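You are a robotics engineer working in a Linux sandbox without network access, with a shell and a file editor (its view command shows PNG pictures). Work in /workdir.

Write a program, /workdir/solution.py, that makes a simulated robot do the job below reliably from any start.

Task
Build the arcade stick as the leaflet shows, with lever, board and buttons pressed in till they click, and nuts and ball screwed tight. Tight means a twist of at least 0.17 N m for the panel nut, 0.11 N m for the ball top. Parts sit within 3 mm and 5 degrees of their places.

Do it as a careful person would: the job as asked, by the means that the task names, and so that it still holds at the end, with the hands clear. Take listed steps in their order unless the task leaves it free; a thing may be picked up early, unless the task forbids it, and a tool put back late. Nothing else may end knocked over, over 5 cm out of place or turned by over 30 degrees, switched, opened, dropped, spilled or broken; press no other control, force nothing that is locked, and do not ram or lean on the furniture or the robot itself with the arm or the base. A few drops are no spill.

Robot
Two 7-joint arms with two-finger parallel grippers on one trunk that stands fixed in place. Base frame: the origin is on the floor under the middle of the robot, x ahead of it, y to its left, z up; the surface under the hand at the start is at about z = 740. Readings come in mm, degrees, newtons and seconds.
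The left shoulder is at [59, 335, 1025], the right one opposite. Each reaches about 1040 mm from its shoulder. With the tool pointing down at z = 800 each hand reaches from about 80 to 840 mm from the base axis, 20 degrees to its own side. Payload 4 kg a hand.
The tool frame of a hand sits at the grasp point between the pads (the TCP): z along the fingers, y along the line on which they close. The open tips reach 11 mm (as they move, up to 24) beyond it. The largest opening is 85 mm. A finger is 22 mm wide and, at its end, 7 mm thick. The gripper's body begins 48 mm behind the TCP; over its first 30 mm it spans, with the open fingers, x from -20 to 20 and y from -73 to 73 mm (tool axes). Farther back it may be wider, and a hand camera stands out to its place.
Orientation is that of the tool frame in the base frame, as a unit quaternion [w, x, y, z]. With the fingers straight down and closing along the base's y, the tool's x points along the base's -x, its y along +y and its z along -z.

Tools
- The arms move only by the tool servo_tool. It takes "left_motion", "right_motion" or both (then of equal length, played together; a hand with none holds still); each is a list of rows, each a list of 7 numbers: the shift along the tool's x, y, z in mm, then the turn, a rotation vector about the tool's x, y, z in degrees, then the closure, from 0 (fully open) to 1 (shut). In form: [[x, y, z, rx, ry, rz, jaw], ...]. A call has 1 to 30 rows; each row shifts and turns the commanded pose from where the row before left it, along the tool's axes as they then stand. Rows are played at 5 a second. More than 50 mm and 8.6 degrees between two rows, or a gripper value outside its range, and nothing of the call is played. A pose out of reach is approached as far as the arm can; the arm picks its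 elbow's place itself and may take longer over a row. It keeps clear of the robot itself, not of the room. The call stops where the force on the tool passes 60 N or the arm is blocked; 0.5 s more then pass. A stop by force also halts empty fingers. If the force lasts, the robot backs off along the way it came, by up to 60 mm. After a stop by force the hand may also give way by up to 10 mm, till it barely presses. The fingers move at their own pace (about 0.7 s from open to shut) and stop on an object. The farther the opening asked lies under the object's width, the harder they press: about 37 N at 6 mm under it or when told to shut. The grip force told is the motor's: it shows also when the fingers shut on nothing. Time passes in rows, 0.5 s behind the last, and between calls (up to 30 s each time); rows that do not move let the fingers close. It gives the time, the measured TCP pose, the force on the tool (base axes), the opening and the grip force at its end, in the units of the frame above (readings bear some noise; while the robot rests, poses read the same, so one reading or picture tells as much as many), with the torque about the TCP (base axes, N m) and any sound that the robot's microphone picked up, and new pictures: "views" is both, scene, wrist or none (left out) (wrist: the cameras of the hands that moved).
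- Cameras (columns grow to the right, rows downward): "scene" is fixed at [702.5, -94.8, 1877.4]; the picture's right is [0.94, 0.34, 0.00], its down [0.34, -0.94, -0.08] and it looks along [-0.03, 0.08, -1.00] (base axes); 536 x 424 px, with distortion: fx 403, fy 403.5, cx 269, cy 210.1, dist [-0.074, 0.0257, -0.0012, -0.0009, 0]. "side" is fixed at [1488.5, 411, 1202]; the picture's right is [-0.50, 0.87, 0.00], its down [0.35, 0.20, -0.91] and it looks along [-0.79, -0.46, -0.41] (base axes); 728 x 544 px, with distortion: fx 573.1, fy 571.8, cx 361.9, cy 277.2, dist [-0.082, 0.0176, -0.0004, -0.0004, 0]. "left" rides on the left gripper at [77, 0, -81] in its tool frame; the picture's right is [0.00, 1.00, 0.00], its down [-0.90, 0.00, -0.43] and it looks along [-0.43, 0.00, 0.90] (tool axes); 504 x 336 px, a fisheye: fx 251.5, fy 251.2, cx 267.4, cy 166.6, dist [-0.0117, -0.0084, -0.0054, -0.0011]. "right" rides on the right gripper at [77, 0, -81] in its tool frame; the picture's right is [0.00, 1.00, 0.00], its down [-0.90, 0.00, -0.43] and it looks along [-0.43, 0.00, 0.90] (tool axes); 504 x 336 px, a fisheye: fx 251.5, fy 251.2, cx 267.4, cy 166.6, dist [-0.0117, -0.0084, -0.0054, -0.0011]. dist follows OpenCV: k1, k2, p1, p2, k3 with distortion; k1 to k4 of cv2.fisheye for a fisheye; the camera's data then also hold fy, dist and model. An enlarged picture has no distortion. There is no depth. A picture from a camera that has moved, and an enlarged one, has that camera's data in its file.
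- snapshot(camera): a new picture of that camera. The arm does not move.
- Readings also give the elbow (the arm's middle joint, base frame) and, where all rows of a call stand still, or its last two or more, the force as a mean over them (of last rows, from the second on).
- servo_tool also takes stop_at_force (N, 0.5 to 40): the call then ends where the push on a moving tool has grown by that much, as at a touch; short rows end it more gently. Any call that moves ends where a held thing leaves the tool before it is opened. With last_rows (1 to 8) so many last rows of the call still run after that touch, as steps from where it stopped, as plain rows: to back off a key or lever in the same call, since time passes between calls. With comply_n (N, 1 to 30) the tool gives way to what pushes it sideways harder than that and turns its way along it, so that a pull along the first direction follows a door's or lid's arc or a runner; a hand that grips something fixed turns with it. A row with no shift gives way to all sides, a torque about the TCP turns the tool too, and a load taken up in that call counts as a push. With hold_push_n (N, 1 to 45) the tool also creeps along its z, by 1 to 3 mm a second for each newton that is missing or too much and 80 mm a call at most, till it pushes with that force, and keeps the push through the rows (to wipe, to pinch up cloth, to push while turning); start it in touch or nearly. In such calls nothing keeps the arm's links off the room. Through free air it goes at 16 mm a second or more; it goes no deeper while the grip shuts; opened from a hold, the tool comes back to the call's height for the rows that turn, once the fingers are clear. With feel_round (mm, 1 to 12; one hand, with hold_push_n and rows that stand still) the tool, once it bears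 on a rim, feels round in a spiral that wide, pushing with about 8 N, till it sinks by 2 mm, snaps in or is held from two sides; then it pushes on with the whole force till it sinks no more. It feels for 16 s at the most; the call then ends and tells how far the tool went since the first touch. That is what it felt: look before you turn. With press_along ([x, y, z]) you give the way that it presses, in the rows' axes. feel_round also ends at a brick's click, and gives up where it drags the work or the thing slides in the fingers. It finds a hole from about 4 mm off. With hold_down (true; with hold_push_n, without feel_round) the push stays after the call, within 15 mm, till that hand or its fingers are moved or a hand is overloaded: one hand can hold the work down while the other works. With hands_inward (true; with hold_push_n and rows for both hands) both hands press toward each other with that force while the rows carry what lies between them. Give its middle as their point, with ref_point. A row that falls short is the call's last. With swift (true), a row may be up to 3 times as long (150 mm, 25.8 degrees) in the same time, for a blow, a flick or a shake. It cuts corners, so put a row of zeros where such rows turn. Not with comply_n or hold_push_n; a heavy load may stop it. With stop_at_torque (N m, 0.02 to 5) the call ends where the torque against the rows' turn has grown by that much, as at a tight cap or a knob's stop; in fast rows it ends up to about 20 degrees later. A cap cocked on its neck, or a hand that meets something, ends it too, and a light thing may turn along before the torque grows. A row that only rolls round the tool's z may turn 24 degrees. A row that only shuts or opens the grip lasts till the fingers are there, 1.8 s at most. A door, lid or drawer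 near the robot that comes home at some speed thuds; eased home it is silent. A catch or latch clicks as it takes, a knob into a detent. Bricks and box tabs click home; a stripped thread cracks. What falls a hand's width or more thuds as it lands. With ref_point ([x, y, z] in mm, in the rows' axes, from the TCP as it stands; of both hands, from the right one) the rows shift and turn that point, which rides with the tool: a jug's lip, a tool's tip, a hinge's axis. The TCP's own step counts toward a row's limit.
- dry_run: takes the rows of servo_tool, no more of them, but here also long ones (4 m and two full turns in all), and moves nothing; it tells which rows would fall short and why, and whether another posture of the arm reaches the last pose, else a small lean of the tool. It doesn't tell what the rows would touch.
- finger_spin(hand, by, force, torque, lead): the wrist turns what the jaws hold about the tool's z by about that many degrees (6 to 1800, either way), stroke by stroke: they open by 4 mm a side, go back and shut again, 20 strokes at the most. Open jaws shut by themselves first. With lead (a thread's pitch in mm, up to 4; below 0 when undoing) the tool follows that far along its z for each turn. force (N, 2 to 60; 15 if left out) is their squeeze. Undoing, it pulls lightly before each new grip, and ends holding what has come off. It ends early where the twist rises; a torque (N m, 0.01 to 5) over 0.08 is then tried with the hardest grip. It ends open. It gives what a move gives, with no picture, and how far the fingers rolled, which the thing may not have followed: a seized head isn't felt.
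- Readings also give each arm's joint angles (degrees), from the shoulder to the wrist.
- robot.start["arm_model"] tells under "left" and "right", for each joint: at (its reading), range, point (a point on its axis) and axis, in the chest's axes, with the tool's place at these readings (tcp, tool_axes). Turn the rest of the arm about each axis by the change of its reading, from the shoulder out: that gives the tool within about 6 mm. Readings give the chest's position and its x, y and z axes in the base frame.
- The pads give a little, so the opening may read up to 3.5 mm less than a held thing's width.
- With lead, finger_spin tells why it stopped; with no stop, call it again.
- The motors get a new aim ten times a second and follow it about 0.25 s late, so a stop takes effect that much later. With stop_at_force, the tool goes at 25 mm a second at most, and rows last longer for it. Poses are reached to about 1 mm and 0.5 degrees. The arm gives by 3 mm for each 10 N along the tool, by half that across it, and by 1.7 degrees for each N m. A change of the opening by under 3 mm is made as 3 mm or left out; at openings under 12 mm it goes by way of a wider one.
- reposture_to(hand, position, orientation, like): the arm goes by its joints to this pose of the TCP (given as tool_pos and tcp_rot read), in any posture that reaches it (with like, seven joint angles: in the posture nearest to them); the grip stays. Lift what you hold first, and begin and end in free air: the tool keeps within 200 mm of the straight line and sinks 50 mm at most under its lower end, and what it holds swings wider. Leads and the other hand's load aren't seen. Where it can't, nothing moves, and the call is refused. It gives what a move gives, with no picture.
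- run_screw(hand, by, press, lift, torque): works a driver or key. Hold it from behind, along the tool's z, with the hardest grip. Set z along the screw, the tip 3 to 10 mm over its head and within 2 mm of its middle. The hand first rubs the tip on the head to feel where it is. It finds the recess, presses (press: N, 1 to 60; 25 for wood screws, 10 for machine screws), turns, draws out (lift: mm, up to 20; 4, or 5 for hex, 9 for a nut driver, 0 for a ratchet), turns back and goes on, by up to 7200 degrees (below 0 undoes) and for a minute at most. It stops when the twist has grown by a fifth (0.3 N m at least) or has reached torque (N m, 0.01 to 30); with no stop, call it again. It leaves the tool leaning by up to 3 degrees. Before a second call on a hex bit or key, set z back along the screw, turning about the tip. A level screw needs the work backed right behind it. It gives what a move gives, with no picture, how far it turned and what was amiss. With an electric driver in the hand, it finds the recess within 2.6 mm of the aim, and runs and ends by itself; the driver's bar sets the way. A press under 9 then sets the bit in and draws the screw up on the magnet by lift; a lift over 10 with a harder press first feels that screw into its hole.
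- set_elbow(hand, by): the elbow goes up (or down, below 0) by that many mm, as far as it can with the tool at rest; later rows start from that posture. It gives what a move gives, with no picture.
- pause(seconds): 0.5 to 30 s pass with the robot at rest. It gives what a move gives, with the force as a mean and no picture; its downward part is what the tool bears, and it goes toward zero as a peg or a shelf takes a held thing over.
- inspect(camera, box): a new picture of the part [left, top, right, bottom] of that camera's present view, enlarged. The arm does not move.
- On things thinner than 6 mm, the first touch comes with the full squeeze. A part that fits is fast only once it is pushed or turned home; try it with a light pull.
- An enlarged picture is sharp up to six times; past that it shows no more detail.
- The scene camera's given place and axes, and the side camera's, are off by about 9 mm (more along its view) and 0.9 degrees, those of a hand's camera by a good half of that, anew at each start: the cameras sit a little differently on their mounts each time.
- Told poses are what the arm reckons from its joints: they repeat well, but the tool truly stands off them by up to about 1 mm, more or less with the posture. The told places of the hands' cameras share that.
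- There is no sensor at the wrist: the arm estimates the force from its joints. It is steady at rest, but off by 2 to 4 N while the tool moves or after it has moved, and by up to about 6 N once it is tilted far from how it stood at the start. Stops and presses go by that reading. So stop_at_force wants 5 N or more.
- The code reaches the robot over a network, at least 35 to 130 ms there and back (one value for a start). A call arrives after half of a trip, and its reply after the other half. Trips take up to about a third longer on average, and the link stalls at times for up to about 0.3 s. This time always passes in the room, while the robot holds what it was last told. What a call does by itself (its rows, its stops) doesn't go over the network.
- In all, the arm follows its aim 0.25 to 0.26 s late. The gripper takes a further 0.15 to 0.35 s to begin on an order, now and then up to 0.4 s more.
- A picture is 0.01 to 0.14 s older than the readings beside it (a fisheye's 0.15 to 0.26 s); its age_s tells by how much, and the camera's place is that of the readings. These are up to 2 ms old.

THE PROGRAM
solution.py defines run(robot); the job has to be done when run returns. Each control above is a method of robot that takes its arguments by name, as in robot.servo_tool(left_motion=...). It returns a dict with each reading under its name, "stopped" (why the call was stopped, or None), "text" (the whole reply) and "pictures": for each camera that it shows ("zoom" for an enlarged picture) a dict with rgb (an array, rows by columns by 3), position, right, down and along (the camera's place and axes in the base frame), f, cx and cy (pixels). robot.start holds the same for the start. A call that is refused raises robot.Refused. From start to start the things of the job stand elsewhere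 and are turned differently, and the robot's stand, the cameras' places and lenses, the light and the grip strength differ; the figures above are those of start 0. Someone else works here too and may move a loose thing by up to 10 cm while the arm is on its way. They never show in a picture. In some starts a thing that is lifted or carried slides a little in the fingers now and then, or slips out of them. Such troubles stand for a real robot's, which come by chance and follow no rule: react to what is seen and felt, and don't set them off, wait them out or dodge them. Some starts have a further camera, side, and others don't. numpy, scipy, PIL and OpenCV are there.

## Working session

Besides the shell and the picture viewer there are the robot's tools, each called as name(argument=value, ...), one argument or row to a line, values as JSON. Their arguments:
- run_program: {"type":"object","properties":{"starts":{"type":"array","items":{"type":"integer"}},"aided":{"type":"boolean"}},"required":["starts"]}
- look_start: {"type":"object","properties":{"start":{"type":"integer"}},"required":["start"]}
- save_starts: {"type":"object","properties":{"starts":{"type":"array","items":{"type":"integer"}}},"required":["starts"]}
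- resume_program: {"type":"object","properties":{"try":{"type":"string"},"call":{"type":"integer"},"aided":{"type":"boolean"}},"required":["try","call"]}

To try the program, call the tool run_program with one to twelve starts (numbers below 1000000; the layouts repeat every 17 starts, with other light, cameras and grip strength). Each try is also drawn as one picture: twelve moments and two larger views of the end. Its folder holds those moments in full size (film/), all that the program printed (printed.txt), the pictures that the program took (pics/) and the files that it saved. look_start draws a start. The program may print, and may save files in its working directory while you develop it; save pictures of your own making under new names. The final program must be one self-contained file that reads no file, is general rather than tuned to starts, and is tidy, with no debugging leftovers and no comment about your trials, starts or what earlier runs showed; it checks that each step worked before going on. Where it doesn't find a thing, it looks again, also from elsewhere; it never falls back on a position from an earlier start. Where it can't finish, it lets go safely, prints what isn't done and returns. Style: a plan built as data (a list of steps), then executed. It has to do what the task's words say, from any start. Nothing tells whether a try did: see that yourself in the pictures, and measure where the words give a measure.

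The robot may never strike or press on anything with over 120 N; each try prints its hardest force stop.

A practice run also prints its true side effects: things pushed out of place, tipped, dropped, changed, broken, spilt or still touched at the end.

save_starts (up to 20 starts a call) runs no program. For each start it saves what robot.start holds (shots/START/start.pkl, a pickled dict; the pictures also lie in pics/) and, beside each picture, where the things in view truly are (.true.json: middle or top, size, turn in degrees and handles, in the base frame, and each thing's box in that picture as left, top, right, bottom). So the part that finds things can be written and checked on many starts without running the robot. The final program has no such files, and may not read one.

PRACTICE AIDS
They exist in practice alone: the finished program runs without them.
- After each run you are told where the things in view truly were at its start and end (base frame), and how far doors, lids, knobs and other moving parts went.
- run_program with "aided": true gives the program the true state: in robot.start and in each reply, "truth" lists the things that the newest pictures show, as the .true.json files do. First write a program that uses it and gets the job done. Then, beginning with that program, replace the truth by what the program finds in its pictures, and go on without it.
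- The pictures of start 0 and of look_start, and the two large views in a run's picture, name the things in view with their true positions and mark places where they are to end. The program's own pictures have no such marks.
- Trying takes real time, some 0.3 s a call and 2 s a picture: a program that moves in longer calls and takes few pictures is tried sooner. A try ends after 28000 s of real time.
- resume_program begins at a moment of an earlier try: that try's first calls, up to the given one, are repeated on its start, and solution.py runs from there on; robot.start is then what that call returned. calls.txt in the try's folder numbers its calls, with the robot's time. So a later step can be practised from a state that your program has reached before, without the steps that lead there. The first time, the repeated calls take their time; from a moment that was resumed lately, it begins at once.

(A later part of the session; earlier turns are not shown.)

```bash
cd /workdir && cat src/j_build.py
```

```text
# ---------------------------------------------------------------- building

# entry: the height over its seat at which a part meets its place. home: the height down to which the fingers take it.
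Fit = collections.namedtuple("Fit", "part seat entry home")
TRIES = 8


class Builder(Carrier):
    """Carries out the steps of the plan."""

    # setting the case out

    def case_places(self, fits):
        """Yields places for the case from which all fits are within reach, the best first: (pose, what is in the way)."""
        case, now = self.case, self.case.pose
        others = [t for t in self.loose() if t is not case and t.pose is not None]
        moves = np.array(list(itertools.product(range(-260, 1, 20), range(-100, 301, 20), range(-105, 106, 15))), float)
        goals = np.array([shifted(turned(now, Z * turn, now[:3, 3]), (dx, dy, 0)) for dx, dy, turn in moves])
        cost = np.hypot(*moves[:, :2].T) / 50 + np.abs(moves[:, 2]) / 15 + 4 * moves.any(1)
        shoulders = np.array([hand.arm.shoulder[:2] for hand in self.hands])[:, None]
        for fit in fits:
            far = np.linalg.norm((goals @ fit.seat)[:, :2, 3] - shoulders, axis=2)
            part = next((t for t in others if t.name == fit.part and t.kind is not PANEL), None)
            if part:
                relay = np.linalg.norm(part.middle[:2] - shoulders, axis=2) > 700
                cost += (np.where(far < 690, np.maximum(far - 630, 0) / 30 + np.maximum(380 - far, 0) / 20, np.inf) + 2 * relay).min(0)
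        panel = self.panel
        takes = [way for hand in self.hands for grip in PANEL.grips for way in itertools.islice(
            hand.feasible(holds(panel, grip, [0]), self.bodies(*others), grip.opening), 2)]
        if takes:
            lifted = [flat(0, 0, RIM + 95, 0) @ inverse(panel.pose) @ way.poses[-1] for way in takes]
            spans = np.array([way.hand.arm.span(goals @ T) for way, T in zip(takes, lifted)])
            cost += np.where((spans > 330) & (spans < 700), np.maximum(spans - 640, 0) / 15, np.inf).min(0)
        corners = np.array([(x, y, 0) for x in (-130, 130) for y in (-85, 85)])
        options = []
        for i in np.argsort(cost)[:min(900, np.isfinite(cost).sum())]:
            if self.inset(apply(goals[i], corners)).min() > -10:
                path = [between(now, goals[i], s) for s in np.linspace(0, 1, 8)[1:]]
                swept = self.swept(path, others) if moves[i].any() else []
                if all(t.solid.radius < 70 for t in swept):
                    options.append((cost[i] + sum(2 if t.rest == "lying" else 5 for t in swept), i, swept))
        for _, i, swept in sorted(options, key=lambda option: option[0]):
            yield goals[i], swept

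    def swept(self, path, things):
        """The things that the case comes too near on a path."""
        backs, out = np.array([inverse(T) for T in [self.case.pose] + path]), []
        for thing in things:
            P = np.vstack([apply(T, solid.cloud[::3]) for solid, T in thing.bodies()])
            room = np.linalg.norm(np.maximum(np.abs(placed(backs, P)[..., :2]) - (130, 85), 0), axis=2).min(1)
            if room[1:].min() < min(15, room[0] - 1) or room[-1] < (35 if thing.solid.radius < 70 else 15):
                out.append(thing)
        return out

    def choose_place(self, fits):
        """The best place for the case that the arms can slide it to and work at: (way or None, what is in the way)."""
        now = self.case.pose
        for goal, swept in itertools.islice(self.case_places(fits), 60):
            stays = gap(goal, now) < (1, 1) and gap(goal, now)[1] < 1
            way = None if stays else self.plan_slide(self.case, goal, CASE_PINCHES, swept)
            self.case.pose = goal
            workable = (stays or way) and all(self.fitters(fit, swept) for fit in fits)
            self.case.pose = now
            if workable:
                return way, swept
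        raise Trouble("there is no place for the case within the arms' reach")

    def set_out(self, fits):
        """Slides the case to where the hands reach all of it from above."""
        for _ in range(3):
            way, swept = self.choose_place(fits)
            trace("case", way and (way.hand.name, way.note[:2, 3] - self.case.pose[:2, 3], gap(way.note, self.case.pose)[1]), [t.name for t in swept])
            if way is None:
                return
            path = [between(self.case.pose, way.note, s) for s in np.linspace(0, 1, 8)[1:]]
            reserved = [(Solid(boxes=[box(155, 110, 0, RIM)]), T) for T in path]
            for _ in range(3 * len(swept)):
                blocking = self.swept(path, [t for t in swept if t.pose is not None])
                if blocking:
                    self.stage(blocking[0], self.hands, reserved)
            way = self.plan_slide(self.case, way.note, CASE_PINCHES)
            if way and not self.swept(path, swept):
                self.slide(way, self.case)
                if all(self.fitters(fit) for fit in fits):
                    return
        raise Trouble("the case is not within the arms' reach")

    # fitting a part

    def part(self, fit):
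        """The loose part for a fit: the one in hand, or else the handiest."""
        things = [t for t in self.things if t.name == fit.part and t.seat is None and t.pose is not None]
        if not things:
            raise Trouble(f"the {fit.part} is nowhere to be seen")
        return min(things, key=lambda t: (t in self.loose(), t.rest != "upright", np.linalg.norm(t.middle - self.case.middle)))

    def seating(self, hand, fit, kind, grip, hold, but=()):
        """The best way for a hand to bring a part that is held so down into its place, or None."""
        seats = [(self.case.pose @ fit.seat @ flat(0, 0, fit.home, yaw), 0) for yaw in range(0, 360, kind.period or 30)]
        ways = landings(hold, seats, max(60, fit.entry + 45 - fit.home), 0)
        for way in ways if kind is not PANEL else []:
            way.poses.insert(0, way.poses[0] @ frame(p=-X * kind.solid.radius))
        return self.best_way([hand], ways, grip.opening, but, 180 * (kind in (NUT, BALL)))

    def fitters(self, fit, but=()):
        """The hands that could fit the part."""
        thing = next(t for t in self.things if t.name == fit.part)
        if thing.kind is PANEL:
            return [way.hand for way in [self.plan_take(thing, fit, self.hands, but)] if way]
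        grip = thing.kind.grips[0]
        hold = inverse(backed(tool_pose(grip.point, 0), tip(grip.width) - grip.bite))
        return [hand for hand in self.hands if self.seating(hand, fit, thing.kind, grip, hold, but)]

    def plan_take(self, thing, fit, hands, but=()):
        """The best way to take the thing so that it can be fitted straight away, or None."""
        options = []
        for hand, grip in itertools.product(hands, thing.kind.grips[:None if thing.kind is PANEL else 1]):
            ways = hand.feasible(holds(thing, grip, [0]), self.bodies(thing, *but), grip.opening)
            for way in itertools.islice(ways if thing.rest == "upright" else [], 3):
                down = self.seating(hand, fit, thing.kind, grip, inverse(way.poses[-1]) @ thing.pose, [thing, *but])
                if down:
                    options.append(Way(way.poses, way.cost + down.cost + 2 * hand.parked, grip, hand, way.posture))
                    break
        return cheapest(options)

    def fetch(self, fit):
        """Gets the part into a hand that can fit it. Gives that hand."""
        for _ in range(10):
            thing = self.part(fit)
            for hand in self.hands:
                if hand.load is thing:
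                    return hand
            hands = self.fitters(fit)
            if not hands:
                raise Trouble(f"no arm reaches the place of the {fit.part}")
            way = self.plan_take(thing, fit, hands)
            if way:
                self.take(way, thing)
            else:
                self.stage(thing, hands)
        raise Trouble(f"no arm gets a good hold of the {fit.part}")

    def height(self, hand, fit):
        """How far the load is above its seat, at the fingers."""
        point = hand.grip.point
        return apply(hand.pose @ hand.hold, point)[2] - apply(self.case.pose @ fit.seat, point)[2]

    def bring_over(self, fit):
        """Fetches the part and lines it up over its place. Gives the hand and its pose with the part seated."""
        hand = self.fetch(fit)
        thing = hand.load
        hand.sounds.clear()
        way = self.seating(hand, fit, thing.kind, hand.grip, hand.hold)
        if not way:
            raise Trouble(f"the {fit.part} can't be fitted as it is held")
        seat = inverse(self.case.pose) @ shifted(way.note, -Z * fit.home)
        self.go(way)
        if thing.kind is not PANEL:
            self.locate_seat(hand, fit.seat[:3, 3] + Z * min(fit.entry, 10))
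        taken = hand.hold
        if not self.check_load(hand) or gap(hand.hold, taken)[1] > 12:
            raise Trouble(f"the {fit.part} has shifted in the fingers")
        goal = self.case.pose @ seat @ inverse(hand.hold)
        hand.move(shifted(goal, Z * (fit.entry + 30)))
        hand.move(shifted(goal, Z * (fit.entry + 6)), 10)
        return hand, goal

    def insert(self, fit):
        """Fetches the part and feels it into its place. Gives the hand, which still holds it."""
        hand, goal = self.bring_over(fit)
        enough = fit.home + 2 if fit.home else 4.5
        for _ in range(4):
            hand.move(shifted(hand.aim, -Z * (self.height(hand, fit) - fit.home + 1)), 3, 1, stop_at_force=7)
            trace("down", self.height(hand, fit), hand.pose[:2, 3] - goal[:2, 3])
            if self.height(hand, fit) > enough:
                hand.play([], 10, hold_push_n=9, feel_round=4, press_along=(hand.aim[:3, :3].T @ -Z).tolist())
                trace("felt", self.height(hand, fit), hand.pose[:2, 3] - goal[:2, 3])
            if self.height(hand, fit) <= enough:
                return hand
        hand.move(shifted(hand.aim, Z * (fit.entry + 20)), 10)
        raise Trouble(f"the {fit.part} does not go into its place")

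    def leave(self, hand, thing, fault=None):
        """Lifts the hand off a part; a fault of that part ends the work."""
        hand.move(shifted(hand.aim, Z * HOVER), 12)
        if fault:
            raise Defeat(f"the {thing.name} {fault}")

    def seen_above(self, hand, thing, fit):
        """Looks how far a small part stands above its seat; infinity where it isn't there."""
        seat = self.case.pose @ fit.seat
        shot = hand.look(apply(seat, thing.solid.middle), thing.solid.radius + 20)
        shot.blockers += self.case.bodies()
        score, T = best_fit(shot, thing.solid, [shifted(seat, Z * up) for up in np.arange(-2.5, 13, 2.5)], [1, 1, 3, 0, 0, 0])
        trace("built", thing.name, score, T[:3, 3] - seat[:3, 3], hand.sounds, shot=shot, items=[(thing.solid, T)])
        return T[2, 3] - seat[2, 3] if score > CLEAR and np.linalg.norm((T - seat)[:2, 3]) < 4 else math.inf

    def built_in(self, thing, fit):
        thing.seat, thing.pose = fit.seat, None
        self.case.solid = merged([(self.case.solid, np.eye(4)), (thing.solid, fit.seat)])

    def slip_on(self, fit):
        """Slips the part over the lever's shaft, and looks whether it has gone all the way down."""
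        hand = self.insert(fit)
        thing = hand.load
        hand.release(hand.grip.opening)
        self.leave(hand, thing)
        hand.open_to(85)
        for _ in range(3):
            if self.seen_above(hand, thing, fit) < 6:
                return self.built_in(thing, fit)
            hand.roll(-math.copysign(60, hand.joints[6]), self.bodies(thing))
            self.locate_seat(hand, fit.seat[:3, 3])
        raise Trouble(f"the {fit.part} does not sit in its place")

    def measure_case(self):
        """Looks at the case from above with an empty hand. Gives how well it matches what it should be."""
        ways = [Way([tool_pose(self.case.middle + Z * 120 - 30 * heading(yaw), yaw)]) for yaw in range(0, 360, 30)]
        way = self.best_way([hand for hand in self.hands if not hand.parked], ways, 85) or self.best_way(self.hands, ways, 85)
        if not way:
            raise Trouble("no hand gets a view of the case")
        self.go(way)
        way.hand.open_to(85)
        return self.locate(way.hand, self.case, 12)[0]

    def close_case(self, fit):
        """Lays the panel over the shaft and the studs, and looks whether it lies true on the case."""
        if self.panel.seat is None:
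            self.measure_case()
            hand = self.insert(fit)
            hand.release(hand.grip.opening)
            self.leave(hand, self.panel)
            self.built_in(self.panel, fit)
        if self.measure_case() < 0.6:
            raise Trouble("the panel does not lie true on the case")

    def click(self, fit, top, opening):
        """Puts the part in and presses on its top, with the fingers so far open, till it clicks."""
        hand = self.insert(fit)
        thing, above = hand.load, self.height(hand, fit)
        hand.release(hand.grip.opening)
        for _ in range(3):
            if not hand.clicked:
                seated = backed(frame(hand.aim[:3, :3], apply(self.case.pose @ fit.seat, Z * top)), tip(opening))
                hand.move(shifted(seated, Z * (above + 6)), 10)
                hand.open_to(opening)
                hand.press(seated, above)
            self.leave(hand, thing)
            if hand.clicked:
                return self.built_in(thing, fit)
            hand.open_to(85)
            self.locate(hand, self.case, 12)
            if self.seen_above(hand, thing, fit) == math.inf:
                raise Trouble(f"the {fit.part} has missed its place")
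        raise Defeat(f"the {fit.part} does not click")

    def screw(self, fit, tight):
        """Sets the part on its thread and turns it down till it takes well over the twist that counts as tight."""
        hand = self.insert(fit)
        thing, above = hand.load, self.height(hand, fit)
        seated, turns, twist = shifted(hand.pose, -Z * above), 0.0, 0.0
        thing.pose, hand.load = hand.pose @ hand.hold, None
        for _ in range(8):
            made, twist = hand.spin(1080, 2.5 * tight)
            turns += made
            if twist >= tight:
                break
            hand.open_to(hand.grip.opening)
            hand.move(frame(hand.aim[:3, :3], seated[:3, 3] + Z * max(0, above - turns * PITCH - 1)))
        hand.open_to(hand.grip.opening)
        self.leave(hand, thing, "does not screw tight" if twist < tight else "jams" if turns * PITCH < above - 3 else None)
        self.built_in(thing, fit)

    def crown(self, fit, tight):
        """Lets the ball down onto the shaft, runs it down its thread between barely touching fingers, and tightens it.

        A firm grip on the turning ball, or fingers that rub on it once it is down, would prise the lever out of its clips.
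        So the last part goes in short strokes, each centred anew.
        """
        hand, seated = self.bring_over(fit)
        thing, hold, source, light = hand.load, hand.hold, hand.load.pose, hand.grip.width - 1.1
        if not hand.tap_for_hole(shifted(seated, Z * fit.home), fit.entry + 3 - fit.home):
            hand.move(shifted(seated, Z * (fit.entry + 30)))
            raise Trouble(f"the {fit.part} does not go onto the shaft")
        hand.release(hand.grip.opening)
        if self.seen_above(hand, thing, fit) > fit.entry:
            raise Trouble(f"the {fit.part} has come off the shaft")
        heights = seated[2, 3] + fit.home - 2 - PITCH * np.arange(0, 5, 0.9)
        for height in heights[:4]:
            hand.stroke(320, light, height)
        for _ in range(30):
            self.centre_on(hand, thing, hold, heights[4])
            hand.open_to(light)
            twist = 0.0 if hand.popped else hand.spin(55, 2 * tight, force=3)[1]
            hand.open_to(hand.grip.opening)
            hand.play([], 6)
            if twist >= tight or hand.popped:
                break
        if hand.popped:
            self.uncrown(hand, thing, hold, heights[::-1])
            thing.pose = source
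            raise Trouble("the lever has come out of its clips")
        down = self.seen_above(hand, thing, fit) < 3
        self.leave(hand, thing, "does not screw tight" if twist < tight else None if down else "jams")
        self.built_in(thing, fit)

    def centre_on(self, hand, thing, hold, height):
        """Sets the open fingers evenly on both sides of a thing, as they stood when they held it so."""
        hand.open_to(hand.grip.opening)
        hand.wind_back(0)
        hand.move(tool_pose((*hand.aim[:2, 3], height), bearing(hand.aim[:3, 0])), 2)
        shot = hand.look(apply(hand.pose @ hold, thing.solid.middle), thing.solid.radius + 14)
        T, across = hand.pose @ hold, hand.pose[:3, 1]
        seen = best_fit(shot, thing.solid, [T] + [T for _, T in search(shot, thing.solid, [T], 3)], [2, 2, 4, 0, 0, 0])[1]
        trace("centre", (seen - T)[:3, 3] @ across, (seen - T)[:3, 3], shot=shot, items=[(thing.solid, seen)])
        hand.settle((hand.pose + seen - T)[:3, 3], across)

    def uncrown(self, hand, thing, hold, heights):
        """Takes the ball off again: the lever clicks only when its own shaft is pressed."""
        for height in heights:
            hand.stroke(-320, hand.grip.width - 5, height)
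        hand.open_to(0)
        hand.load, hand.hold = thing, hold
        if hand.move(shifted(hand.aim, Z * 25), 2, 1, stop_at_force=9)["stopped"]:
            hand.release(hand.grip.opening)
            self.leave(hand, thing, "does not come off the loose lever")

    def reclip(self):
        """Presses the lever home again by the end of its shaft."""
        seated = apply(self.case.pose, (*LEVER_AT, FLOOR + 88)) + Z * tip(0)
        ways = [Way([tool_pose(seated + Z * up, yaw) for up in (HOVER, 0)]) for yaw in range(0, 360, 30)]
        way = self.best_way(self.hands, ways, 0, [self.case])
        if not way:
            raise Trouble("no arm reaches the lever")
        hand = way.hand
        self.go(way)
        hand.open_to(85)
        self.locate_seat(hand, (*LEVER_AT, DECK))
        hand.open_to(0)
        hand.sounds[:] = ["pop"]
        hand.press(frame(hand.aim[:3, :3], apply(self.case.pose, (*LEVER_AT, FLOOR + 88)) + Z * tip(0)), 2)
        hand.move(shifted(hand.aim, Z * HOVER), 12)
        if not hand.clicked:
            raise Defeat("a catch has come loose")
        for hand in self.hands:
            hand.sounds.clear()

    # carrying on after trouble

    def attempt(self, step):
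        """Carries out a step; after trouble, empties the hands, looks afresh and tries again."""
        for tries in range(TRIES):
            try:
                if tries:
                    self.clear_hands()
                if tries and self.table is not None:
                    self.take_stock()
                if any(hand.popped for hand in self.hands):
                    self.reclip()
                return step.action(self, *step.arguments)
            except Defeat:
                raise
            except Exception as trouble:
                print(f"{step.what}: {trouble}")
                trace("TROUBLE", step.what, trouble, "" if isinstance(trouble, (Trouble, self.robot.Refused)) else __import__("traceback").format_exc())
        raise Defeat(f"it went wrong {TRIES} times")

    def withdraw(self):
        """Lets go of anything still held and takes the hands away from the work."""
        for action in (self.clear_hands, *[functools.partial(self.park, hand) for hand in self.hands]):
            try:
                action()
            except Exception as trouble:
                print(f"withdraw the hands: {trouble}")
```

```bash
cd /workdir && cat src/i_carry.py; cat tmp/bias.py; cat tmp/ed.py; cat build.py
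```

```text
# ---------------------------------------------------------------- taking things and putting them down

RETREAT = 35.0
LEANS = (0, 12, 24, 33, 42, 50, 57, 63, 68, -15, -28)


def hole_holds(panel, grip):
    """Ways to dip a corner of each fingertip into two holes of the panel and pinch the web between them."""
    ways, depth = [], grip.bite
    for side, lean in itertools.product((90, -90), (32, 37, 42, 47, 52)):
        yaw, slope = bearing(panel.pose[:3, :3] @ grip.closing) + side, math.tan(math.radians(lean))
        ahead = min(depth / slope, 22 * math.hypot(1, slope) - depth * slope)
        corner = apply(panel.pose, grip.point) - heading(yaw) * (ahead - depth * slope) / 2 - depth * Z
        T = tool_pose(corner, yaw, lean) @ frame(p=(11, 0, -tip(26)))
        ways.append(Way([shifted(T, Z * up) for up in (100, 25, 0)], abs(grip.point[0]) / 12 + max(0, lean - 42), grip))
    return ways


def holds(thing, grip, leans):
    """Ways to take hold of a thing, as it lies, with a grip; that is their note."""
    if thing.kind is PANEL:
        return hole_holds(thing, grip)
    if grip.closing is not None:
        across = thing.pose[:3, :3] @ grip.closing
        step = 90 if thing.kind.period == 90 and thing.rest == "upright" else 180
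        yaws = bearing(across) + 90 + np.arange(0, 360, step) if abs(across[2]) < 0.2 else []
    else:
        yaws = bearing(thing.pose[:3, 2]) + np.array([0, 180]) if thing.rest == "lying" else range(0, 360, 15)
    ways, spheres = [], hand_spheres(grip.opening)
    for yaw, lean in itertools.product(yaws, leans):
        T = backed(tool_pose(apply(thing.pose, grip.point), yaw, lean), tip(grip.width) - grip.bite)
        short = max(0, TABLE + 3.4 - apply(T, [(x, 0, tip(grip.width)) for x in (-11, 11)])[:, 2].min())
        T = shifted(T, short * (Z + 0.7 * T[:3, 2] * (1, 1, 0)))
        ways.append(Way([shifted(backed(T, HOVER - 20), Z * 20), backed(T, 30), T], abs(lean) / 12, grip))
    if not ways:
        return ways
    room = clearance(thing.bodies(), placed(np.array([way.poses for way in ways]), spheres), spheres[:, 3]).min(1)
    return [way for way, free in zip(ways, room > 1) if free]


def turnovers(thing, grip, rest):
    """Ways to take the thing with a grip so that it can be set down resting so."""
    ways = []
    for way in holds(thing, grip, LEANS):
        after = thing.kind.rests[rest] @ inverse(thing.pose) @ way.poses[-1]
        lean = math.degrees(math.atan2(after[2, 0], -after[2, 2]))
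        if abs(after[2, 1]) < 0.2 and -36 < lean < 70:
            ways.append(Way(way.poses, way.cost + abs(lean) / 12 + 4 * (grip.point not in [g.point for g in thing.kind.grips]), grip))
    return ways


def landings(hold, targets, rise=HOVER, retreat=RETREAT):
    """Ways to bring a thing that is held so down onto each (pose, cost); each note is that pose."""
    back = inverse(hold)
    return [Way([shifted(T @ back, Z * rise), backed(T @ back, retreat), shifted(T @ back, Z * rise / 3), T @ back], cost, T)
            for T, cost in targets]


class Carrier(Bench):
    """Takes things, and moves them to where they can be taken better."""

    def take(self, way, thing):
        """Looks at the thing, takes it the given way and lifts it. Doesn't where it lies other than was planned."""
        hand, grip, planned = way.hand, way.note, thing.pose
        self.go(way)
        hand.open_to(85)
        self.locate(hand, thing)
        change = thing.pose @ inverse(planned)
        hover, near, goal = [change @ T for T in way.poses]
        if gap(goal, way.poses[-1])[0] > 10 or gap(thing.pose, planned)[1] > 10:
            return False
        hand.open_to(grip.opening)
        hand.move(near)
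        if hand.move(goal, 5, 1, stop_at_force=12)["stopped"]:
            hand.move(hover)
            raise Trouble(f"the fingers met something at the {thing.name}")
        hand.open_to(0)
        trace("took", thing.name, hand.width, grip.width)
        if not 0.45 * grip.width < hand.width < grip.width + 3:
            hand.open_to(grip.opening)
            hand.move(hover)
            raise Trouble(f"the fingers missed the {thing.name}")
        hold = inverse(hand.pose) @ thing.pose
        hand.source = way.posture
        hand.load, hand.grip, hand.hold = thing, grip, shifted(hold, -Y * apply(hold, grip.point)[1])
        hand.move(shifted(hand.aim, Z * max(HOVER, hover[2, 3] - goal[2, 3])), 12)
        return True

    def put(self, way):
        """Sets the load down the given way and leaves it."""
        hand, thing = way.hand, way.hand.load
        self.go(way)
        self.check_load(hand)
        goal = way.note @ inverse(hand.hold)
        hand.move(shifted(goal, Z * 15))
        hand.move(shifted(goal, -Z * 8), 3, 1, stop_at_force=7)
        hand.release(hand.grip.opening)
        thing.pose = thing.measured = way.note
        thing.visited.append(thing.middle)
        hand.move(backed(hand.aim, RETREAT), 10)
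        hand.move(shifted(hand.aim, Z * 45))

    def put_back(self, hand):
        """Sets the load down where it was taken from, or else anywhere on the table."""
        thing = hand.load
        self.check_load(hand)
        places = [(thing.pose, 0)]
        if thing.kind is not PANEL:
            places += [(T, cost + 20) for T, cost in self.targets(thing, thing.rest, [hand], ())]
        way = self.best_way([hand], landings(hand.hold, places), hand.grip.opening)
        self.put(way or Way(landings(hand.hold, places)[0].poses, 0, thing.pose, hand, hand.source))

    def clear_hands(self):
        """Lifts the hands off whatever they were at, and empties them."""
        for hand in self.hands:
            if not hand.parked:
                hand.opening = hand.opening if hand.load else max(hand.opening, hand.width)
                hand.move(shifted(hand.aim, Z * np.clip(TABLE + 190 - hand.pose[2, 3], 0, HOVER)), 10)
                if hand.load:
                    self.put_back(hand)

    def free_places(self, thing, model, hands, reserved, count=18):
        """Places with room for the thing, lying as its model does, handy for these hands: (shift and turn, cost) pairs."""
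        home = [] if self.leaflet_home is None else self.leaflet.bodies(self.leaflet_home)
        bodies = [*self.bodies(thing), *home, *reserved]

        def room(P):
            return np.minimum(clearance(bodies, (P + Z * 10)[..., None, :], 45.0) + 45, self.inset(P) + 10)

        foot = cv2.convexHull(np.float32(apply(model.pose, model.solid.cloud)[:, :2]))[:, 0]
        foot = np.c_[foot, np.zeros(len(foot))]
        grid = np.array([(x, y, TABLE) for x in range(250, 800, 15) for y in range(-450, 520, 15)], float)
        spare = room(grid) - np.ptp(foot, axis=0)[:2].min() / 2
        far = {hand: np.linalg.norm((grid - hand.arm.shoulder)[:, :2], axis=1) for hand in self.hands}
        handy = np.min([np.where((300 < far[hand]) & (far[hand] < 700), np.abs(far[hand] - 520) / 80, np.inf) for hand in hands], 0)
        awkward = handy + np.maximum(np.maximum(*far.values()) - 650, 0) / 60
        for spot in thing.visited:
            awkward += 6 * (np.linalg.norm((grid - spot)[:, :2], axis=1) < 50)
        cost, places = np.where(spare > 10, awkward + 120 / np.maximum(spare, 1), np.inf), []
        for _ in range(count):
            i = cost.argmin()
            if np.isfinite(cost[i]):
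                turns = np.array([flat(*grid[i], yaw) for yaw in range(0, 360, 30)])
                places += [(shifted(P, -Z * TABLE), awkward[i] + 120 / free)
                           for P, free in zip(turns, room(placed(turns, foot)).min(1)) if free > 10]
                cost[np.linalg.norm(grid - grid[i], axis=1) < 50] = np.inf
        return places

    def targets(self, thing, rest, hands, reserved):
        """Where to set the thing down resting so, as (pose, cost) pairs; lying, only where it can be stood up next."""
        model = Thing(thing.name, thing.kind, pose=resting(thing.kind, rest, (0, 0, TABLE), 360)[0])
        places = self.free_places(thing, model, hands, reserved)
        if rest == "upright":
            return [(P @ model.pose, cost) for P, cost in places]
        grip, costs = thing.kind.grips[0], {}
        onward = turnovers(model, grip, "upright")
        ways = [Way([P @ T for T in way.poses], cost + way.cost, i) for i, (P, cost) in enumerate(places) for way in onward]
        for hand in self.hands:
            for way in itertools.islice(hand.feasible(ways, self.bodies(thing), grip.opening), 150):
                costs[way.note] = min(costs.get(way.note, np.inf), way.cost + 2 * (hand not in hands))
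        return [(places[i][0] @ model.pose, cost) for i, cost in costs.items()]

    def plan_move(self, thing, rest, hands, reserved, but):
        """The best pair of ways to take the thing and set it down resting so, or None."""
        pairs, targets = [], None
        for grip in thing.kind.grips + (thing.kind.pinches if rest == thing.rest else []):
            ways = turnovers(thing, grip, rest)
            for hand in self.hands:
                for way in itertools.islice(hand.feasible(ways, self.bodies(thing, *but), grip.opening), 3):
                    targets = self.targets(thing, rest, hands, reserved) if targets is None else targets
                    hold = inverse(way.poses[-1]) @ thing.pose
                    down = self.best_way([hand], landings(hold, targets), grip.opening, [thing])
                    if down:
                        pairs.append((way.cost + down.cost, way, down))
                        break
        return min(pairs, key=lambda pair: pair[0])[1:] if pairs else None

    def plan_stage(self, thing, hands, reserved=(), but=()):
        """Ways to move the thing a step towards standing upright within easy reach of one of these hands, or None."""
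        rests = ["lying"] if thing.rest == "inverted" else dict.fromkeys(["upright", thing.rest])
        return next(filter(None, (self.plan_move(thing, rest, hands, reserved, but) for rest in rests)), None)

    def stage(self, thing, hands, reserved=()):
        """Moves the thing so; where no arm gets at it, moves something out of the way instead."""
        near = [other for other in self.loose() if other is not thing and other.pose is not None
                and other.solid.radius < 70 and np.linalg.norm(other.middle - thing.middle) < 170]
        near.sort(key=lambda other: np.linalg.norm(other.middle - thing.middle))
        plan = self.plan_stage(thing, hands, reserved)
        if plan:
            return self.shift(thing, *plan)
        if self.plan_stage(thing, hands, reserved, near):
            needed = list(near)
            for other in reversed(near):
                if self.plan_stage(thing, hands, reserved, [t for t in needed if t is not other]):
                    needed.remove(other)
            for other in needed:
                plan = self.plan_stage(other, self.hands, [*reserved, (Solid(sphere=150), frame(p=thing.middle))])
                if plan:
                    return self.shift(other, *plan)
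        self.shift_easel(thing, lambda: self.plan_stage(thing, hands, reserved, near))

    def shift(self, thing, way, down):
        trace("stage", thing.name, way.hand.name, way.note[2], way.poses[-1][:3, 2], down.poses[-1][:3, 2], down.note[:3, 3])
        if self.take(way, thing):
            self.put(self.best_way([way.hand], landings(way.hand.hold, [(down.note, 0)]), way.note.opening) or down)

    # things that are slid, not lifted

    def plan_slide(self, thing, goal, pinches, but=()):
        """The best way to pinch a thing at one of these tool poses in its own frame and slide it to the goal."""
        path = [between(thing.pose, goal, s) for s in np.linspace(0, 1, 5)]
        ways = []
        for P, cost in pinches:
            held = [T @ P for T in path]
            ways.append(Way([backed(held[0], HOVER), *held, backed(held[-1], HOVER)], cost, goal))
        return self.best_way(self.hands, ways, 40, [thing, *but])

    def slide(self, way, thing):
        hand, pinch = way.hand, inverse(thing.pose) @ way.poses[1]
        self.go(way)
        if thing is self.case:
            hand.open_to(85)
            self.locate(hand, thing)
        hand.open_to(40)
        hand.move(backed(thing.pose @ pinch, 45))
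        if hand.move(thing.pose @ pinch, 5, 1, stop_at_force=10)["stopped"]:
            hand.move(backed(hand.aim, HOVER))
            raise Trouble(f"the fingers met something at the {thing.name}")
        hand.open_to(0)
        trace("pinched", thing.name, hand.width, hand.force)
        if 1 < hand.width < 7:
            shift, turn = gap(thing.pose, way.note)
            path = [between(thing.pose, way.note, s) for s in np.linspace(0, 1, 2 + int(shift / 5 + turn / 2))]
            hand.play([shifted(T @ pinch, Z) for T in path], 1, stop_at_force=30)
            T = hand.pose @ inverse(pinch)
            thing.pose = flat(*T[:2, 3], TABLE, bearing(T[:3, 0])) @ thing.kind.rests["upright"]
        hand.open_to(40)
        hand.move(backed(hand.aim, HOVER), 10)
        if gap(thing.pose, way.note)[0] > 22:
            raise Trouble(f"the {thing.name} did not slide")
        if thing is self.case:
            hand.open_to(85)
            self.locate(hand, thing, 20, (thing.pose @ pinch)[:3, 3])

    def shift_easel(self, thing, helps):
        """Slides the leaflet's easel a little away, by as much as helps to get at the thing."""
        now = self.leaflet.pose
        home = now if self.leaflet_home is None else self.leaflet_home
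        for turn in (0, -15):
            self.leaflet.pose = goal = turned(shifted(home, -Y * 50), Z * turn, home[:3, 3] - Y * 130)
            worth = (gap(goal, now)[0] > 12 or gap(goal, now)[1] > 5) and helps()
            self.leaflet.pose = now
            way = worth and self.plan_slide(self.leaflet, goal, EASEL_PINCHES)
            if way:
                self.leaflet_home = home
                return self.slide(way, self.leaflet)
        thing.vain.append(thing.middle)
        raise Trouble(f"no arm can get at the {thing.name}")

    def restore_easel(self):
        if self.leaflet_home is not None:
            way = self.plan_slide(self.leaflet, self.leaflet_home, EASEL_PINCHES)
            if not way:
                raise Trouble("no arm gets at the leaflet")
            self.slide(way, self.leaflet)


def edge_pinch(point, across, down, lean, depth):
    """The tool pose that pinches an edge at a point, the tips depth past it, leaning in the wall's plane."""
    R = np.column_stack([np.cross(across, down), across, down]) @ rot(Y * lean)
    return backed(frame(R, point), tip(4) - depth)


EASEL_PINCHES = [(edge_pinch((x, -1.5, 305), side * Y, -Z, lean, 24), abs(x) / 12 + abs(lean) / 20)
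                 for x in (-70, -40, -10) for side in (1, -1) for lean in (-35, -18, 0, 18, 35)]
CASE_PINCHES = [(edge_pinch((x, y, RIM), side * across, -Z, lean, 21), math.hypot(x, y) / 30 + abs(lean) / 10)
                for x, y, across in [(x, y, Y) for x in (-50, 0, 50) for y in (-83.5, 83.5)] + [(-128.5, 0, X), (128.5, 0, X)]
                for side in (1, -1) for lean in (-20, 0, 20)]
exec(open('/workdir/dev1.py').read())
R={}
for d in sorted(glob.glob(sys.argv[1])):
    L=[l[3:] for l in open(d+'/log.txt').read().splitlines() if l.startswith('## ')]+['end']
    for i,l in enumerate(L):
        m=re.match(r'load (\D+) (\S+) (\S+) \[(.*?)\] \[(.*?)\] (v\d+)',l)
        if not m or not L[i+1].startswith(('down','tap')): continue
        j=i+1
        while L[j+1].startswith(('down','felt','tap')): j+=1
        if L[j+1].startswith('TROUBLE'): continue
        off=np.array(re.findall(r'\[(.*?)\]',L[j])[1 if L[j].startswith('tap') else 0].split(),float)[:2]
        shot,_=load(f'{d}/{m[6]}.pkl');H=shot.blockers[0][1]
        R.setdefault(m[1].split()[-1],[]).append([j-i>1,float(m[3]),float(m[4].split()[0]),float(m[4].split()[1]),float(m[5].split()[1]),off@H[:2,0],off@H[:2,1]])
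for k,v in R.items():
    v=np.array(v);s=v[v[:,0]>0]
    print(k,len(v),'searched',len(s),'mean[sunk,dx,dy,roty,offx,offy]',v[:,1:].mean(0),'searched mean',s[:,1:].mean(0),'sd',s[:,5:].std(0))
    if k in('cover','sleeve'): print(v[np.argsort(v[:,0])].round(1).tolist())
def sub(f,a,b,n=1):
    f='/workdir/src/'+[x for x in __import__('os').listdir('/workdir/src') if x.startswith(f+'_')][0]
    s=open(f).read();assert a in s,(f,a);open(f,'w').write(s.replace(a,b,n))
def cut(f,a,b,new):
    f='/workdir/src/'+[x for x in __import__('os').listdir('/workdir/src') if x.startswith(f+'_')][0]
    s=open(f).read();i=s.index(a);j=s.index(b,i) if b else len(s);open(f,'w').write(s[:i]+new+s[j:])
"""build.py dev|final -> solution.py"""
import sys,glob,re
src=''.join(open(f).read() for f in sorted(glob.glob('/workdir/src/[a-x]_*.py')))
if sys.argv[1]=='final':
    out=''.join(l for l in src.splitlines(True) if not re.match(r'\s*(trace|check)\(',l))
    assert 'trace(' not in out and 'report_moves' not in out
else:
    lib,dev=open('/workdir/devlib.py').read(),open('/workdir/dev1.py').read()
    def grab(s,a,b): i=s.index(a);return s[i:s.index(b,i) if b else None]
    out=src+'\n\nimport os,pickle,sys,time,traceback\nnp.set_printoptions(suppress=True,precision=2,linewidth=200)\n'
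    out+=grab(lib,'def draw(','def sharp(')+grab(dev,'class Spy:','KINDS=')+grab(dev,'class _P(','def load(')
    out+=grab(dev,'SPY=[None]','def resume(')+grab(dev,'def check(','def named(')+grab(dev,'def report_moves(',None)
    out+='''
_run=run
def run(robot):
    spy=Spy(robot)
    try: _run(spy)
    except Exception:
        spy.note('## CRASH',traceback.format_exc());print(traceback.format_exc())
'''
open('/workdir/'+(sys.argv[2] if len(sys.argv)>2 else 'solution.py'),'w').write(out)
print(len(out.splitlines()),'lines')
```

```bash
cd /workdir && cat src/g_sight.py; cat dev1.py | head -150
```

```text
# ---------------------------------------------------------------- finding things

SURE, CLEAR = 0.24, 0.4
PLAIN = (BUTTON, BALL, SMALL, NUT)
CAP = np.array([0.0, 0.0, 27.0])


def colour_share(shot, thing, T):
    """How much of its silhouette has the thing's colour, and how little of what is just round it."""
    solid, tint = thing.kind.solid, tints(shot)[thing.colour]
    hull = cv2.convexHull(shot.project(apply(T, solid.cloud)).astype(np.float32))[:, 0]
    middle = shot.project(apply(T, solid.middle))
    inside = (middle + (hull - middle) * np.array([0.35, 0.55, 0.7, 0.85])[:, None, None]).reshape(-1, 2)
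    around = hull + unit(hull - middle) * 5 * shot.scale(apply(T, solid.middle))
    share = min(1.0, shot.colours(inside, tint).mean() / (0.5 if thing.kind in PLAIN else 0.25))
    return float(share * (1 - shot.colours(around, tint).mean() * (thing.colour in BUTTON_HOLES)))


def resting(kind, rest, spot, step=None):
    """The poses of a kind that rests so with its middle over a spot."""
    period = 360 if rest == "lying" else kind.period
    step = step or np.clip(600 / kind.solid.radius, 6, 20)
    lie = kind.rests[rest]
    lie = shifted(lie, -apply(lie, kind.solid.middle) * (1, 1, 0))
    return [flat(*spot, yaw) @ lie for yaw in np.linspace(0, period, max(1, math.ceil(period / step)), endpoint=False)]


def fit_resting(shot, solid, poses, reach, turns=True, tries=3):
    """The best of the poses, slid and turned on the surface that they rest on: (agreement, pose)."""
    best = 0.0, poses[0]
    for _, T in search(shot, solid, poses, reach)[:tries]:
        step = min(4.0, 200 / solid.radius)
        for near in (15.0, 4.0) if reach > 30 else (4.0,):
            options = [turned(T, Z * step * k, apply(T, solid.middle)) for k in (range(-2, 3) if turns else [0])]
            T = (search(shot, solid, options, near) or [(0, T)])[0][1]
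        T = refine([shot], solid, T, [4, 4, 0, 0, 0, 4 * turns])
        best = max(best, (agreement(shot, solid, T), T), key=lambda pair: pair[0])
    return best


def case_facing(shot, T):
    """The case's outline is the same after half a turn; its studs, pegs and brackets are not."""
    options = [T, T @ flat(0, 0, 0, 180)]
    return max(options, key=lambda T: sum(score for score, _ in search(shot, CASE_MARKS, [T], 4)))


def round_spots(view, inner, outer, count):
    """Pixels of a top view that edges run round at about these radii."""
    dx, dy = np.meshgrid(*[np.arange(-outer, outer + 1.0)] * 2)
    r2 = np.maximum(dx * dx + dy * dy, 1)
    ring = (r2 >= inner ** 2) * (r2 <= outer ** 2) / r2 ** 1.5
    field = edge_field(view, 1.0)[1:-1, 1:-1]
    heat = sum(cv2.filter2D(field[..., k], -1, np.float32(ring * lobes), borderType=cv2.BORDER_CONSTANT)
               for k, lobes in enumerate((dx * dx - dy * dy, 2 * dx * dy)))
    heat = cv2.GaussianBlur(heat, (0, 0), 2.0) * (view.hidden == 0)
    spots = []
    while len(spots) < count:
        v, u = np.unravel_index(heat.argmax(), heat.shape)
        spots.append(np.array([u, v], float))
        cv2.circle(heat, (int(u), int(v)), outer + 4, -1, -1)
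    return spots


def sightings(view, thing, spots, floor):
    """How well the thing fits at each of the spots that have its colour: (score, pose) pairs."""
    kind, out = thing.kind, []
    patch = np.dstack(np.meshgrid(*[np.linspace(-0.5, 0.5, 9) * kind.solid.radius] * 2))
    for uv in spots:
        if view.colours(uv + patch, tints(view)[thing.colour]).mean() > (0.15 if kind in PLAIN else 0.02):
            for rest, lie in kind.rests.items():
                height = apply(lie, kind.solid.middle)[2]
                poses = resting(kind, rest, view.on_plane(uv, floor + height) - height * Z)
                score, T = fit_resting(view, kind.solid, poses, 0.65 * kind.solid.radius, len(poses) > 1)
                out.append((score * colour_share(view, thing, T) * (1 if rest == kind.usual else 0.8), T))
    return out


def large_sighting(view, thing):
    kind = thing.kind
    if kind is LEAFLET:
        poses = [flat(x, y, TABLE, yaw) @ kind.rests["upright"]
                 for x in range(450, 900, 100) for y in range(-400, 100, 100) for yaw in range(-28, 22, 7)]
        poses = [T for _, T in search(view, kind.solid, poses, 70)[:20]]
        return fit_resting(view, kind.solid, poses, 39)
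    if thing.solid is not kind.solid:
        poses = [turned(thing.pose, Z * a, thing.middle) for a in range(-40, 41, 4)]
        return fit_resting(view, thing.solid, [T for _, T in search(view, thing.solid, poses, 150)[:5]], 39)
    poses = [T for _, T in search(view, kind.solid, resting(kind, "upright", (750, 50, TABLE)), 480)[:10]]
    score, T = fit_resting(view, kind.solid, poses, 39)
    return score, case_facing(view, T) if kind is CASE else T


def identify(view, things, possible, floor=TABLE):
    """Gives each thing the best possible place in a top view that no other has a better claim to: {thing: pose}."""
    found = {}

    def claim(thing, score, T):
        P = apply(T, thing.kind.solid.middle)
        if score > SURE and thing not in found and view.shows(view.project(P)) and (thing.kind is LEAFLET or possible(P)):
            found[thing] = T
            view.hide(silhouette(view, thing.solid, T, 3.0))

    for thing in [t for kind in (LEAFLET, PANEL, CASE) for t in things if t.kind is kind]:
        claim(thing, *large_sighting(view, thing))
    claims = []
    for kinds, inner, outer, count in (((LEVER, BOARD), 14, 32, 30), ((*PLAIN, COVER, SLEEVE), 5, 19, 42)):
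        group, seen = [t for t in things if t.kind in kinds], {}
        spots = round_spots(view, inner, outer, count) if group else []
        for thing in group:
            if thing.name not in seen:
                seen[thing.name] = sightings(view, thing, spots, floor)
        claims += [(thing, score, T) for thing in group for score, T in seen[thing.name]]
    for thing, score, T in sorted(claims, key=lambda c: -c[1] * c[0].likelihood(c[2]) * c[0].solid.radius ** 0.3):
        claim(thing, score, T)
    return found


def adjust_camera(observations, marks, looseness, spread):
    """Finds how a camera sits off its told pose, from (shot, mark's index, pixel, distance) observations of level marks.

    looseness: by how many mm the marks may be off; spread: the same for the camera, in mm and degrees.
    Gives the camera's correction, the marks, and by how much each observation misses.
    """
    if len(observations) < 3:
        raise Trouble("too few buttons show")

    def model(x):
        return frame(rot(x[3:6] * spread[3:]), x[:3] * spread[:3]), marks + looseness * x[6:].reshape(-1, 2) @ [X, Y]

    def misses(x):
        fix, P = model(x)
        for shot, *_ in observations:
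            shot.pose = shot.told @ fix
        return np.array([[*(shot.project(P[i]) - uv) / (0.6 if shot.fisheye else 0.5),
                          (np.linalg.norm(P[i] - shot.eye) / far - 1) / 0.01 if far else 0] for shot, i, uv, far in observations])

    x, weights = np.zeros(6 + 2 * len(marks)), np.ones((len(observations), 1))
    for width in (12, 6, 3, 2, 2):
        x = least_squares(lambda x: np.r_[x, (misses(x) * weights).ravel()], x, max_nfev=4).x
        miss = np.linalg.norm(misses(x), axis=1)
        weights = 1 / np.sqrt(1 + (miss[:, None] / width) ** 2)
    return *model(x), miss


def mark_sightings(shots, marks, places, reach):
    """Where the pictures show the caps of standing buttons that are expected at these places."""
    out = []
    for shot in shots:
        for i, (thing, P) in enumerate(zip(marks, places)):
            ray = unit(P - shot.eye)
            if shot.shows(shot.project(P), 20) and min(-ray[2], ray @ shot.pose[:3, 2]) > 0.7:
                starts = [fit_resting(shot, BUTTON.solid, [frame(p=P - CAP + ray * off)], reach, False, 1)[1] for off in (0, -7, 7)]
                T = max((refine([shot], BUTTON.solid, T, [4, 4, 4, 0, 0, 0]) for T in starts), key=lambda T: agreement(shot, BUTTON.solid, T))
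                if agreement(shot, BUTTON.solid, T) * colour_share(shot, thing, T) > 0.4:
                    seen = apply(T, CAP)
                    out.append((shot, i, shot.project(seen), None if shot.fisheye else np.linalg.norm(seen - shot.eye)))
    return out
exec(open('/workdir/devlib.py').read().replace("from mont import mont",""))
class Spy:
    """logs each call"""
    def __init__(s,robot,echo=False):
        s.r=robot;s.start=robot.start;s.Refused=robot.Refused;s.f=open('log.txt','w');s.n=0;s.p=0;s.truth=robot.start.get('truth');s.cpu=time.process_time()
    def note(s,*a): print(*a,file=s.f,flush=True)
    def __getattr__(s,name):
        def f(**k):
            s.n+=1;cpu=time.process_time()-s.cpu
            h=k.get('hand') or ('left' if 'left_motion' in k else 'right' if 'right_motion' in k else None)
            a={q:(f'{len(v)}r{np.sum(v,0)[:6].round(1).tolist()}j{v[-1][6]:.2f}'.replace(' ','') if q.endswith('_motion') else np.round(v,1).tolist() if isinstance(v,(list,float)) else v) for q,v in k.items() if q not in('hand','orientation','like')};like=np.round(k.get('like',[])).tolist()
            a=' '.join(f'{q.replace("_motion","")}={v}' for q,v in a.items())
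            try: r=getattr(s.r,name)(**k)
            except s.Refused as e: s.note(s.n,name,h,a,'REFUSED',e,like);s.n-=1;raise
            s.cpu=time.process_time();s.p+=len(r.get('pictures') or {})
            if r.get('truth'): s.truth=r['truth']
            o=f"{s.n} t{r.get('t')} {name} {a}"+(f' cpu{cpu:.1f}' if cpu>.5 else '')
            if h:
                extra=[l for l in r['text'].split('\n') if not l.startswith(('t:','left_','right_','chest','left joints','right joints','truth'))]
                o+=f" -> {h[0]} {r[h+'_tool_pos']} F{r[h+'_ft_force']} M{r[h+'_torque']} w{r[h+'_width']} g{r[h+'_grip_force']}".replace(', ',',')
                if 'like' in k: o+=f" q{np.round(r[h+'_joint angles']).astype(int).tolist()} dq{np.abs(np.array(r[h+'_joint angles'])-k['like']).max():.1f}".replace(', ',',')
                o+=f" {('STOP '+r['stopped']) if r['stopped'] else ''} {extra or ''}"
                ks=[q for q in r if q not in('stopped','text','t','pictures','truth') and not q.startswith(('left_','right_','chest','left j','right j'))]
                if ks: o+=f" keys{ {q:r[q] for q in ks} }"
            else: o+=f' pic{s.p}'
            s.note(o);return r
        return f
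KINDS={'arcade stick case':CASE,'top panel':PANEL,'shaft sleeve':SLEEVE,'dust cover':COVER,'lever unit':LEVER,'encoder board':BOARD,'arcade button':BUTTON,'small button':SMALL}
def truth_things(s):
    th={}
    for f in glob.glob(f'/workdir/shots/{s%17}/pics/*.true.json'):
        for t in json.load(open(f))['things']: th[t['name'],tuple(t['centre'])]=t
    out=[]
    for t in th.values():
        k=KINDS[t['name']];x,y,_=t['centre']
        if t['tilt']>45: T=flat(x,y,740,t['yaw']+LYING_YAW.get(t['name'],0))@k.rests['lying']
        else: T=flat(x,y,740,t['yaw'])@k.rests['upright']
        out.append(Thing(t['name'],k,None,T))
    e=pickle.load(open('/workdir/tmp/easels.pkl','rb'))[s%17]
    out.append(Thing('easel',LEAFLET,None,flat(e[0],e[1],740,e[2])@LEAFLET.rests['upright']))
    return out
LYING_YAW={'lever unit':180}
def start_no(): return int(re.findall(r'start(\d+)',os.getcwd())[-1])
import re,copyreg
class _P(pickle.Pickler):
    def persistent_id(s,o):
        if isinstance(o,Spy): return 'robot'
        if isinstance(o,(Kind,Solid)):
            for k,v in globals().items():
                if v is o: return k
                if isinstance(v,Kind) and v.solid is o: return k+'.solid'
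        if isinstance(o,type) and globals().get(o.__name__) is o and o.__module__ not in sys.modules.keys()-{'__main__','builtins',globals().get('__name__')}: return o.__name__
def save(o,f):
    with open(f,'wb') as h: _P(h).dump(o)
def load(f,robot=None):
    class U(pickle.Unpickler):
        def persistent_load(s,k): return robot if k=='robot' else eval(k,globals())
    return U(open(f,'rb')).load()
def report(b,s):
    tt=truth_things(s);o=''
    for t in b.things:
        c=[u for u in tt if u.kind is t.kind]
        if t.pose is None: o+=f' [{t.name} MISSING]'
        elif c:
            u=min(c,key=lambda u:np.linalg.norm(u.middle-t.middle));o+=f' {t.name[:3]}{np.linalg.norm(u.middle-t.middle):.0f}'
            if t.kind.period or t.rest=='lying': o+=f'/{wrap(gap(u.pose,t.pose)[1],t.kind.period if t.rest=="upright" else 360):.0f}'
    return o
SPY=[None];NPIC=[0]
_init=Spy.__init__
def _i(s,r,**k): _init(s,r,**k);SPY[0]=s
Spy.__init__=_i
def trace(*a,shot=None,items=()):
    msg=' '.join(f'{x:.2f}' if isinstance(x,float) else str(x).replace('  ',' ') for x in a)
    if shot is not None and SPY[0]:
        NPIC[0]+=1;n=f'v{NPIC[0]:03d}';msg+=' '+n
        save((shot,items),n+'.pkl') if KEEP else None
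        cv2.imwrite(n+'.jpg',draw(shot,items,504/shot.size[0] if not shot.fisheye else 1.5,gain=1.4))
    (SPY[0].note if SPY[0] else print)('##',msg)
KEEP=True
def _gs(s):
    d=dict(s.__dict__);d['rgb']=s.rgb.astype(np.uint8);d['fields']={};del d['smooth'],d['tone'];return d
def _ss(s,d):
    s.__dict__.update(d);s.rgb=np.float32(s.rgb);s.smooth=cv2.GaussianBlur(s.rgb,(0,0),.7);s.tone=cv2.transform(np.log(s.smooth+30),TONES)
Shot.__getstate__=_gs;Shot.__setstate__=_ss
def resume(robot,f,cls):
    robot=Spy(robot);b=load(f,robot);b.__class__=cls;robot.n=getattr(b,'calls',0)
    b.hands[0].readings.update({k:v for k,v in robot.start.items() if k!='pictures'})
    for h in b.hands:
        if not hasattr(h,'aim'): h.aim=h.pose
    return b
def check(b,name):
    b.calls=b.robot.n;trace('checkpoint',name,b.calls)
    try: save(b,name+'.pkl')
    except Exception as e: trace('no checkpoint',e)
def named(b,n): return [t for t in b.things if t.name==n and t.seat is None][0]
def why(h,ways,bodies,opening):
    for w in ways:
        G=np.array(w.poses);sp=hand_spheres(opening);c=placed(G,sp);r=sp[:,3]
        low=(c[...,2]-r).min()-740;room=clearance(bodies,c,r).min()
        if h.arm.span(G).max()>760: continue
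        i,Q=h.arm.postures(G[-1:])
        ar=h.arm_room(h.arm.chain(Q)[1],bodies) if len(Q) else None
        print(h.name,'z',G[-1][:3,2],'span',h.arm.span(G).round(),f'low {low:.1f}',(c[-1,:,2]-r).argmin(),f'room {room:.1f}',ar,h.arm.slack(Q) if len(Q) else '')
def fake_bench(s,cls):
    class R: start=pickle.load(open(f'/workdir/shots/{s%17}/start.pkl','rb'))
    b=cls(R);tt=truth_things(s)
    for t in b.things:
        c=[u for u in tt if u.kind is t.kind]
        if c: t.pose=c[0].pose;tt.remove(c[0])
    rng=np.random.default_rng(s);sh=Shot(R.start['pictures']['scene'])
    for t in b.things:
        while t.pose is None:
            p=np.array([rng.uniform(250,600),rng.uniform(-200,250),740])
            if clearance(b.bodies(),(p+Z*10)[None,None],20.)[0]>=38: t.pose=flat(*p,0)@t.kind.rests['upright']
    b.measure_table(sh)
    return b
def plot(b,label='',extra=(),k=.42):
    im=np.full((int(1000*k),int(1130*k),3),255,np.uint8)
    def px(P): P=np.atleast_2d(P);return np.c_[(P[:,0]-20)*k,(480-P[:,1])*k].round().astype(np.int32)
    for h in b.hands: cv2.circle(im,tuple(px(h.arm.shoulder)[0].tolist()),int(700*k),(200,200,200),1);cv2.circle(im,tuple(px(h.arm.shoulder)[0].tolist()),4,(0,0,0),-1)
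    col={'red':(0,0,255),'yellow':(0,200,220),'green':(0,150,0),'blue':(255,0,0),'white':(200,0,200),'black':(0,0,0),'brass':(0,120,200),'grey':(90,90,90)}
    for t in [t for t in b.things if t.pose is not None]:
        for s,T in t.bodies():
            P=np.vstack([s.lines(2.)[0],s.drawn(2.)[0],s.cloud])
            for p in px(apply(T,P)): cv2.circle(im,tuple(p.tolist()),0,col[t.colour],-1)
        if t.kind is CASE: cv2.circle(im,tuple(px(apply(t.pose,(*LEVER_AT,0)))[0].tolist()),6,(200,0,200),1)
    for P,c in extra:
        for p in px(P): cv2.circle(im,tuple(p.tolist()),1,c,-1)
    cv2.putText(im,str(label),(3,16),0,.55,(0,0,0),1);return im
def show(r): trace([l for l in r['text'].split('\n') if not l.startswith(('left_','right_','chest','t:','left j','right j'))])
def rebuild(b,fits):
    b.case.solid=merged([(CASE.solid,np.eye(4))]+[(k.solid,T) for k,T in fits])
def upgrade(b):
    for t in b.things:
        if not hasattr(t,'visited'): t.visited=[]
    return b
def tr(b,label):
    o={}
    for c in ('scene','right'):
        r=b.robot.snapshot(camera=c);o.update({t['name'][:5]:t['foot_top_z'] for t in r['truth'] if t['name'] in('lever unit','shaft sleeve') or 'ball' in t['name']})
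    h=b.hands[1];trace(label,h.pose[:3,3],h.force,h.sounds,o)
def report_moves(b):
    old=getattr(b,'_old',None);b._old=[(t.name,t.middle,t.rest) for t in b.loose() if t.pose is not None]
    if old is None: return ''
    out=''
    for n,m,r in b._old:
        d=min([np.linalg.norm(m-q) for k,q,_ in old if k==n] or [999])
        if d>12: out+=f' {n}>{d:.0f}@{m.round().astype(int).tolist()}{r[0]}'
    return out
```

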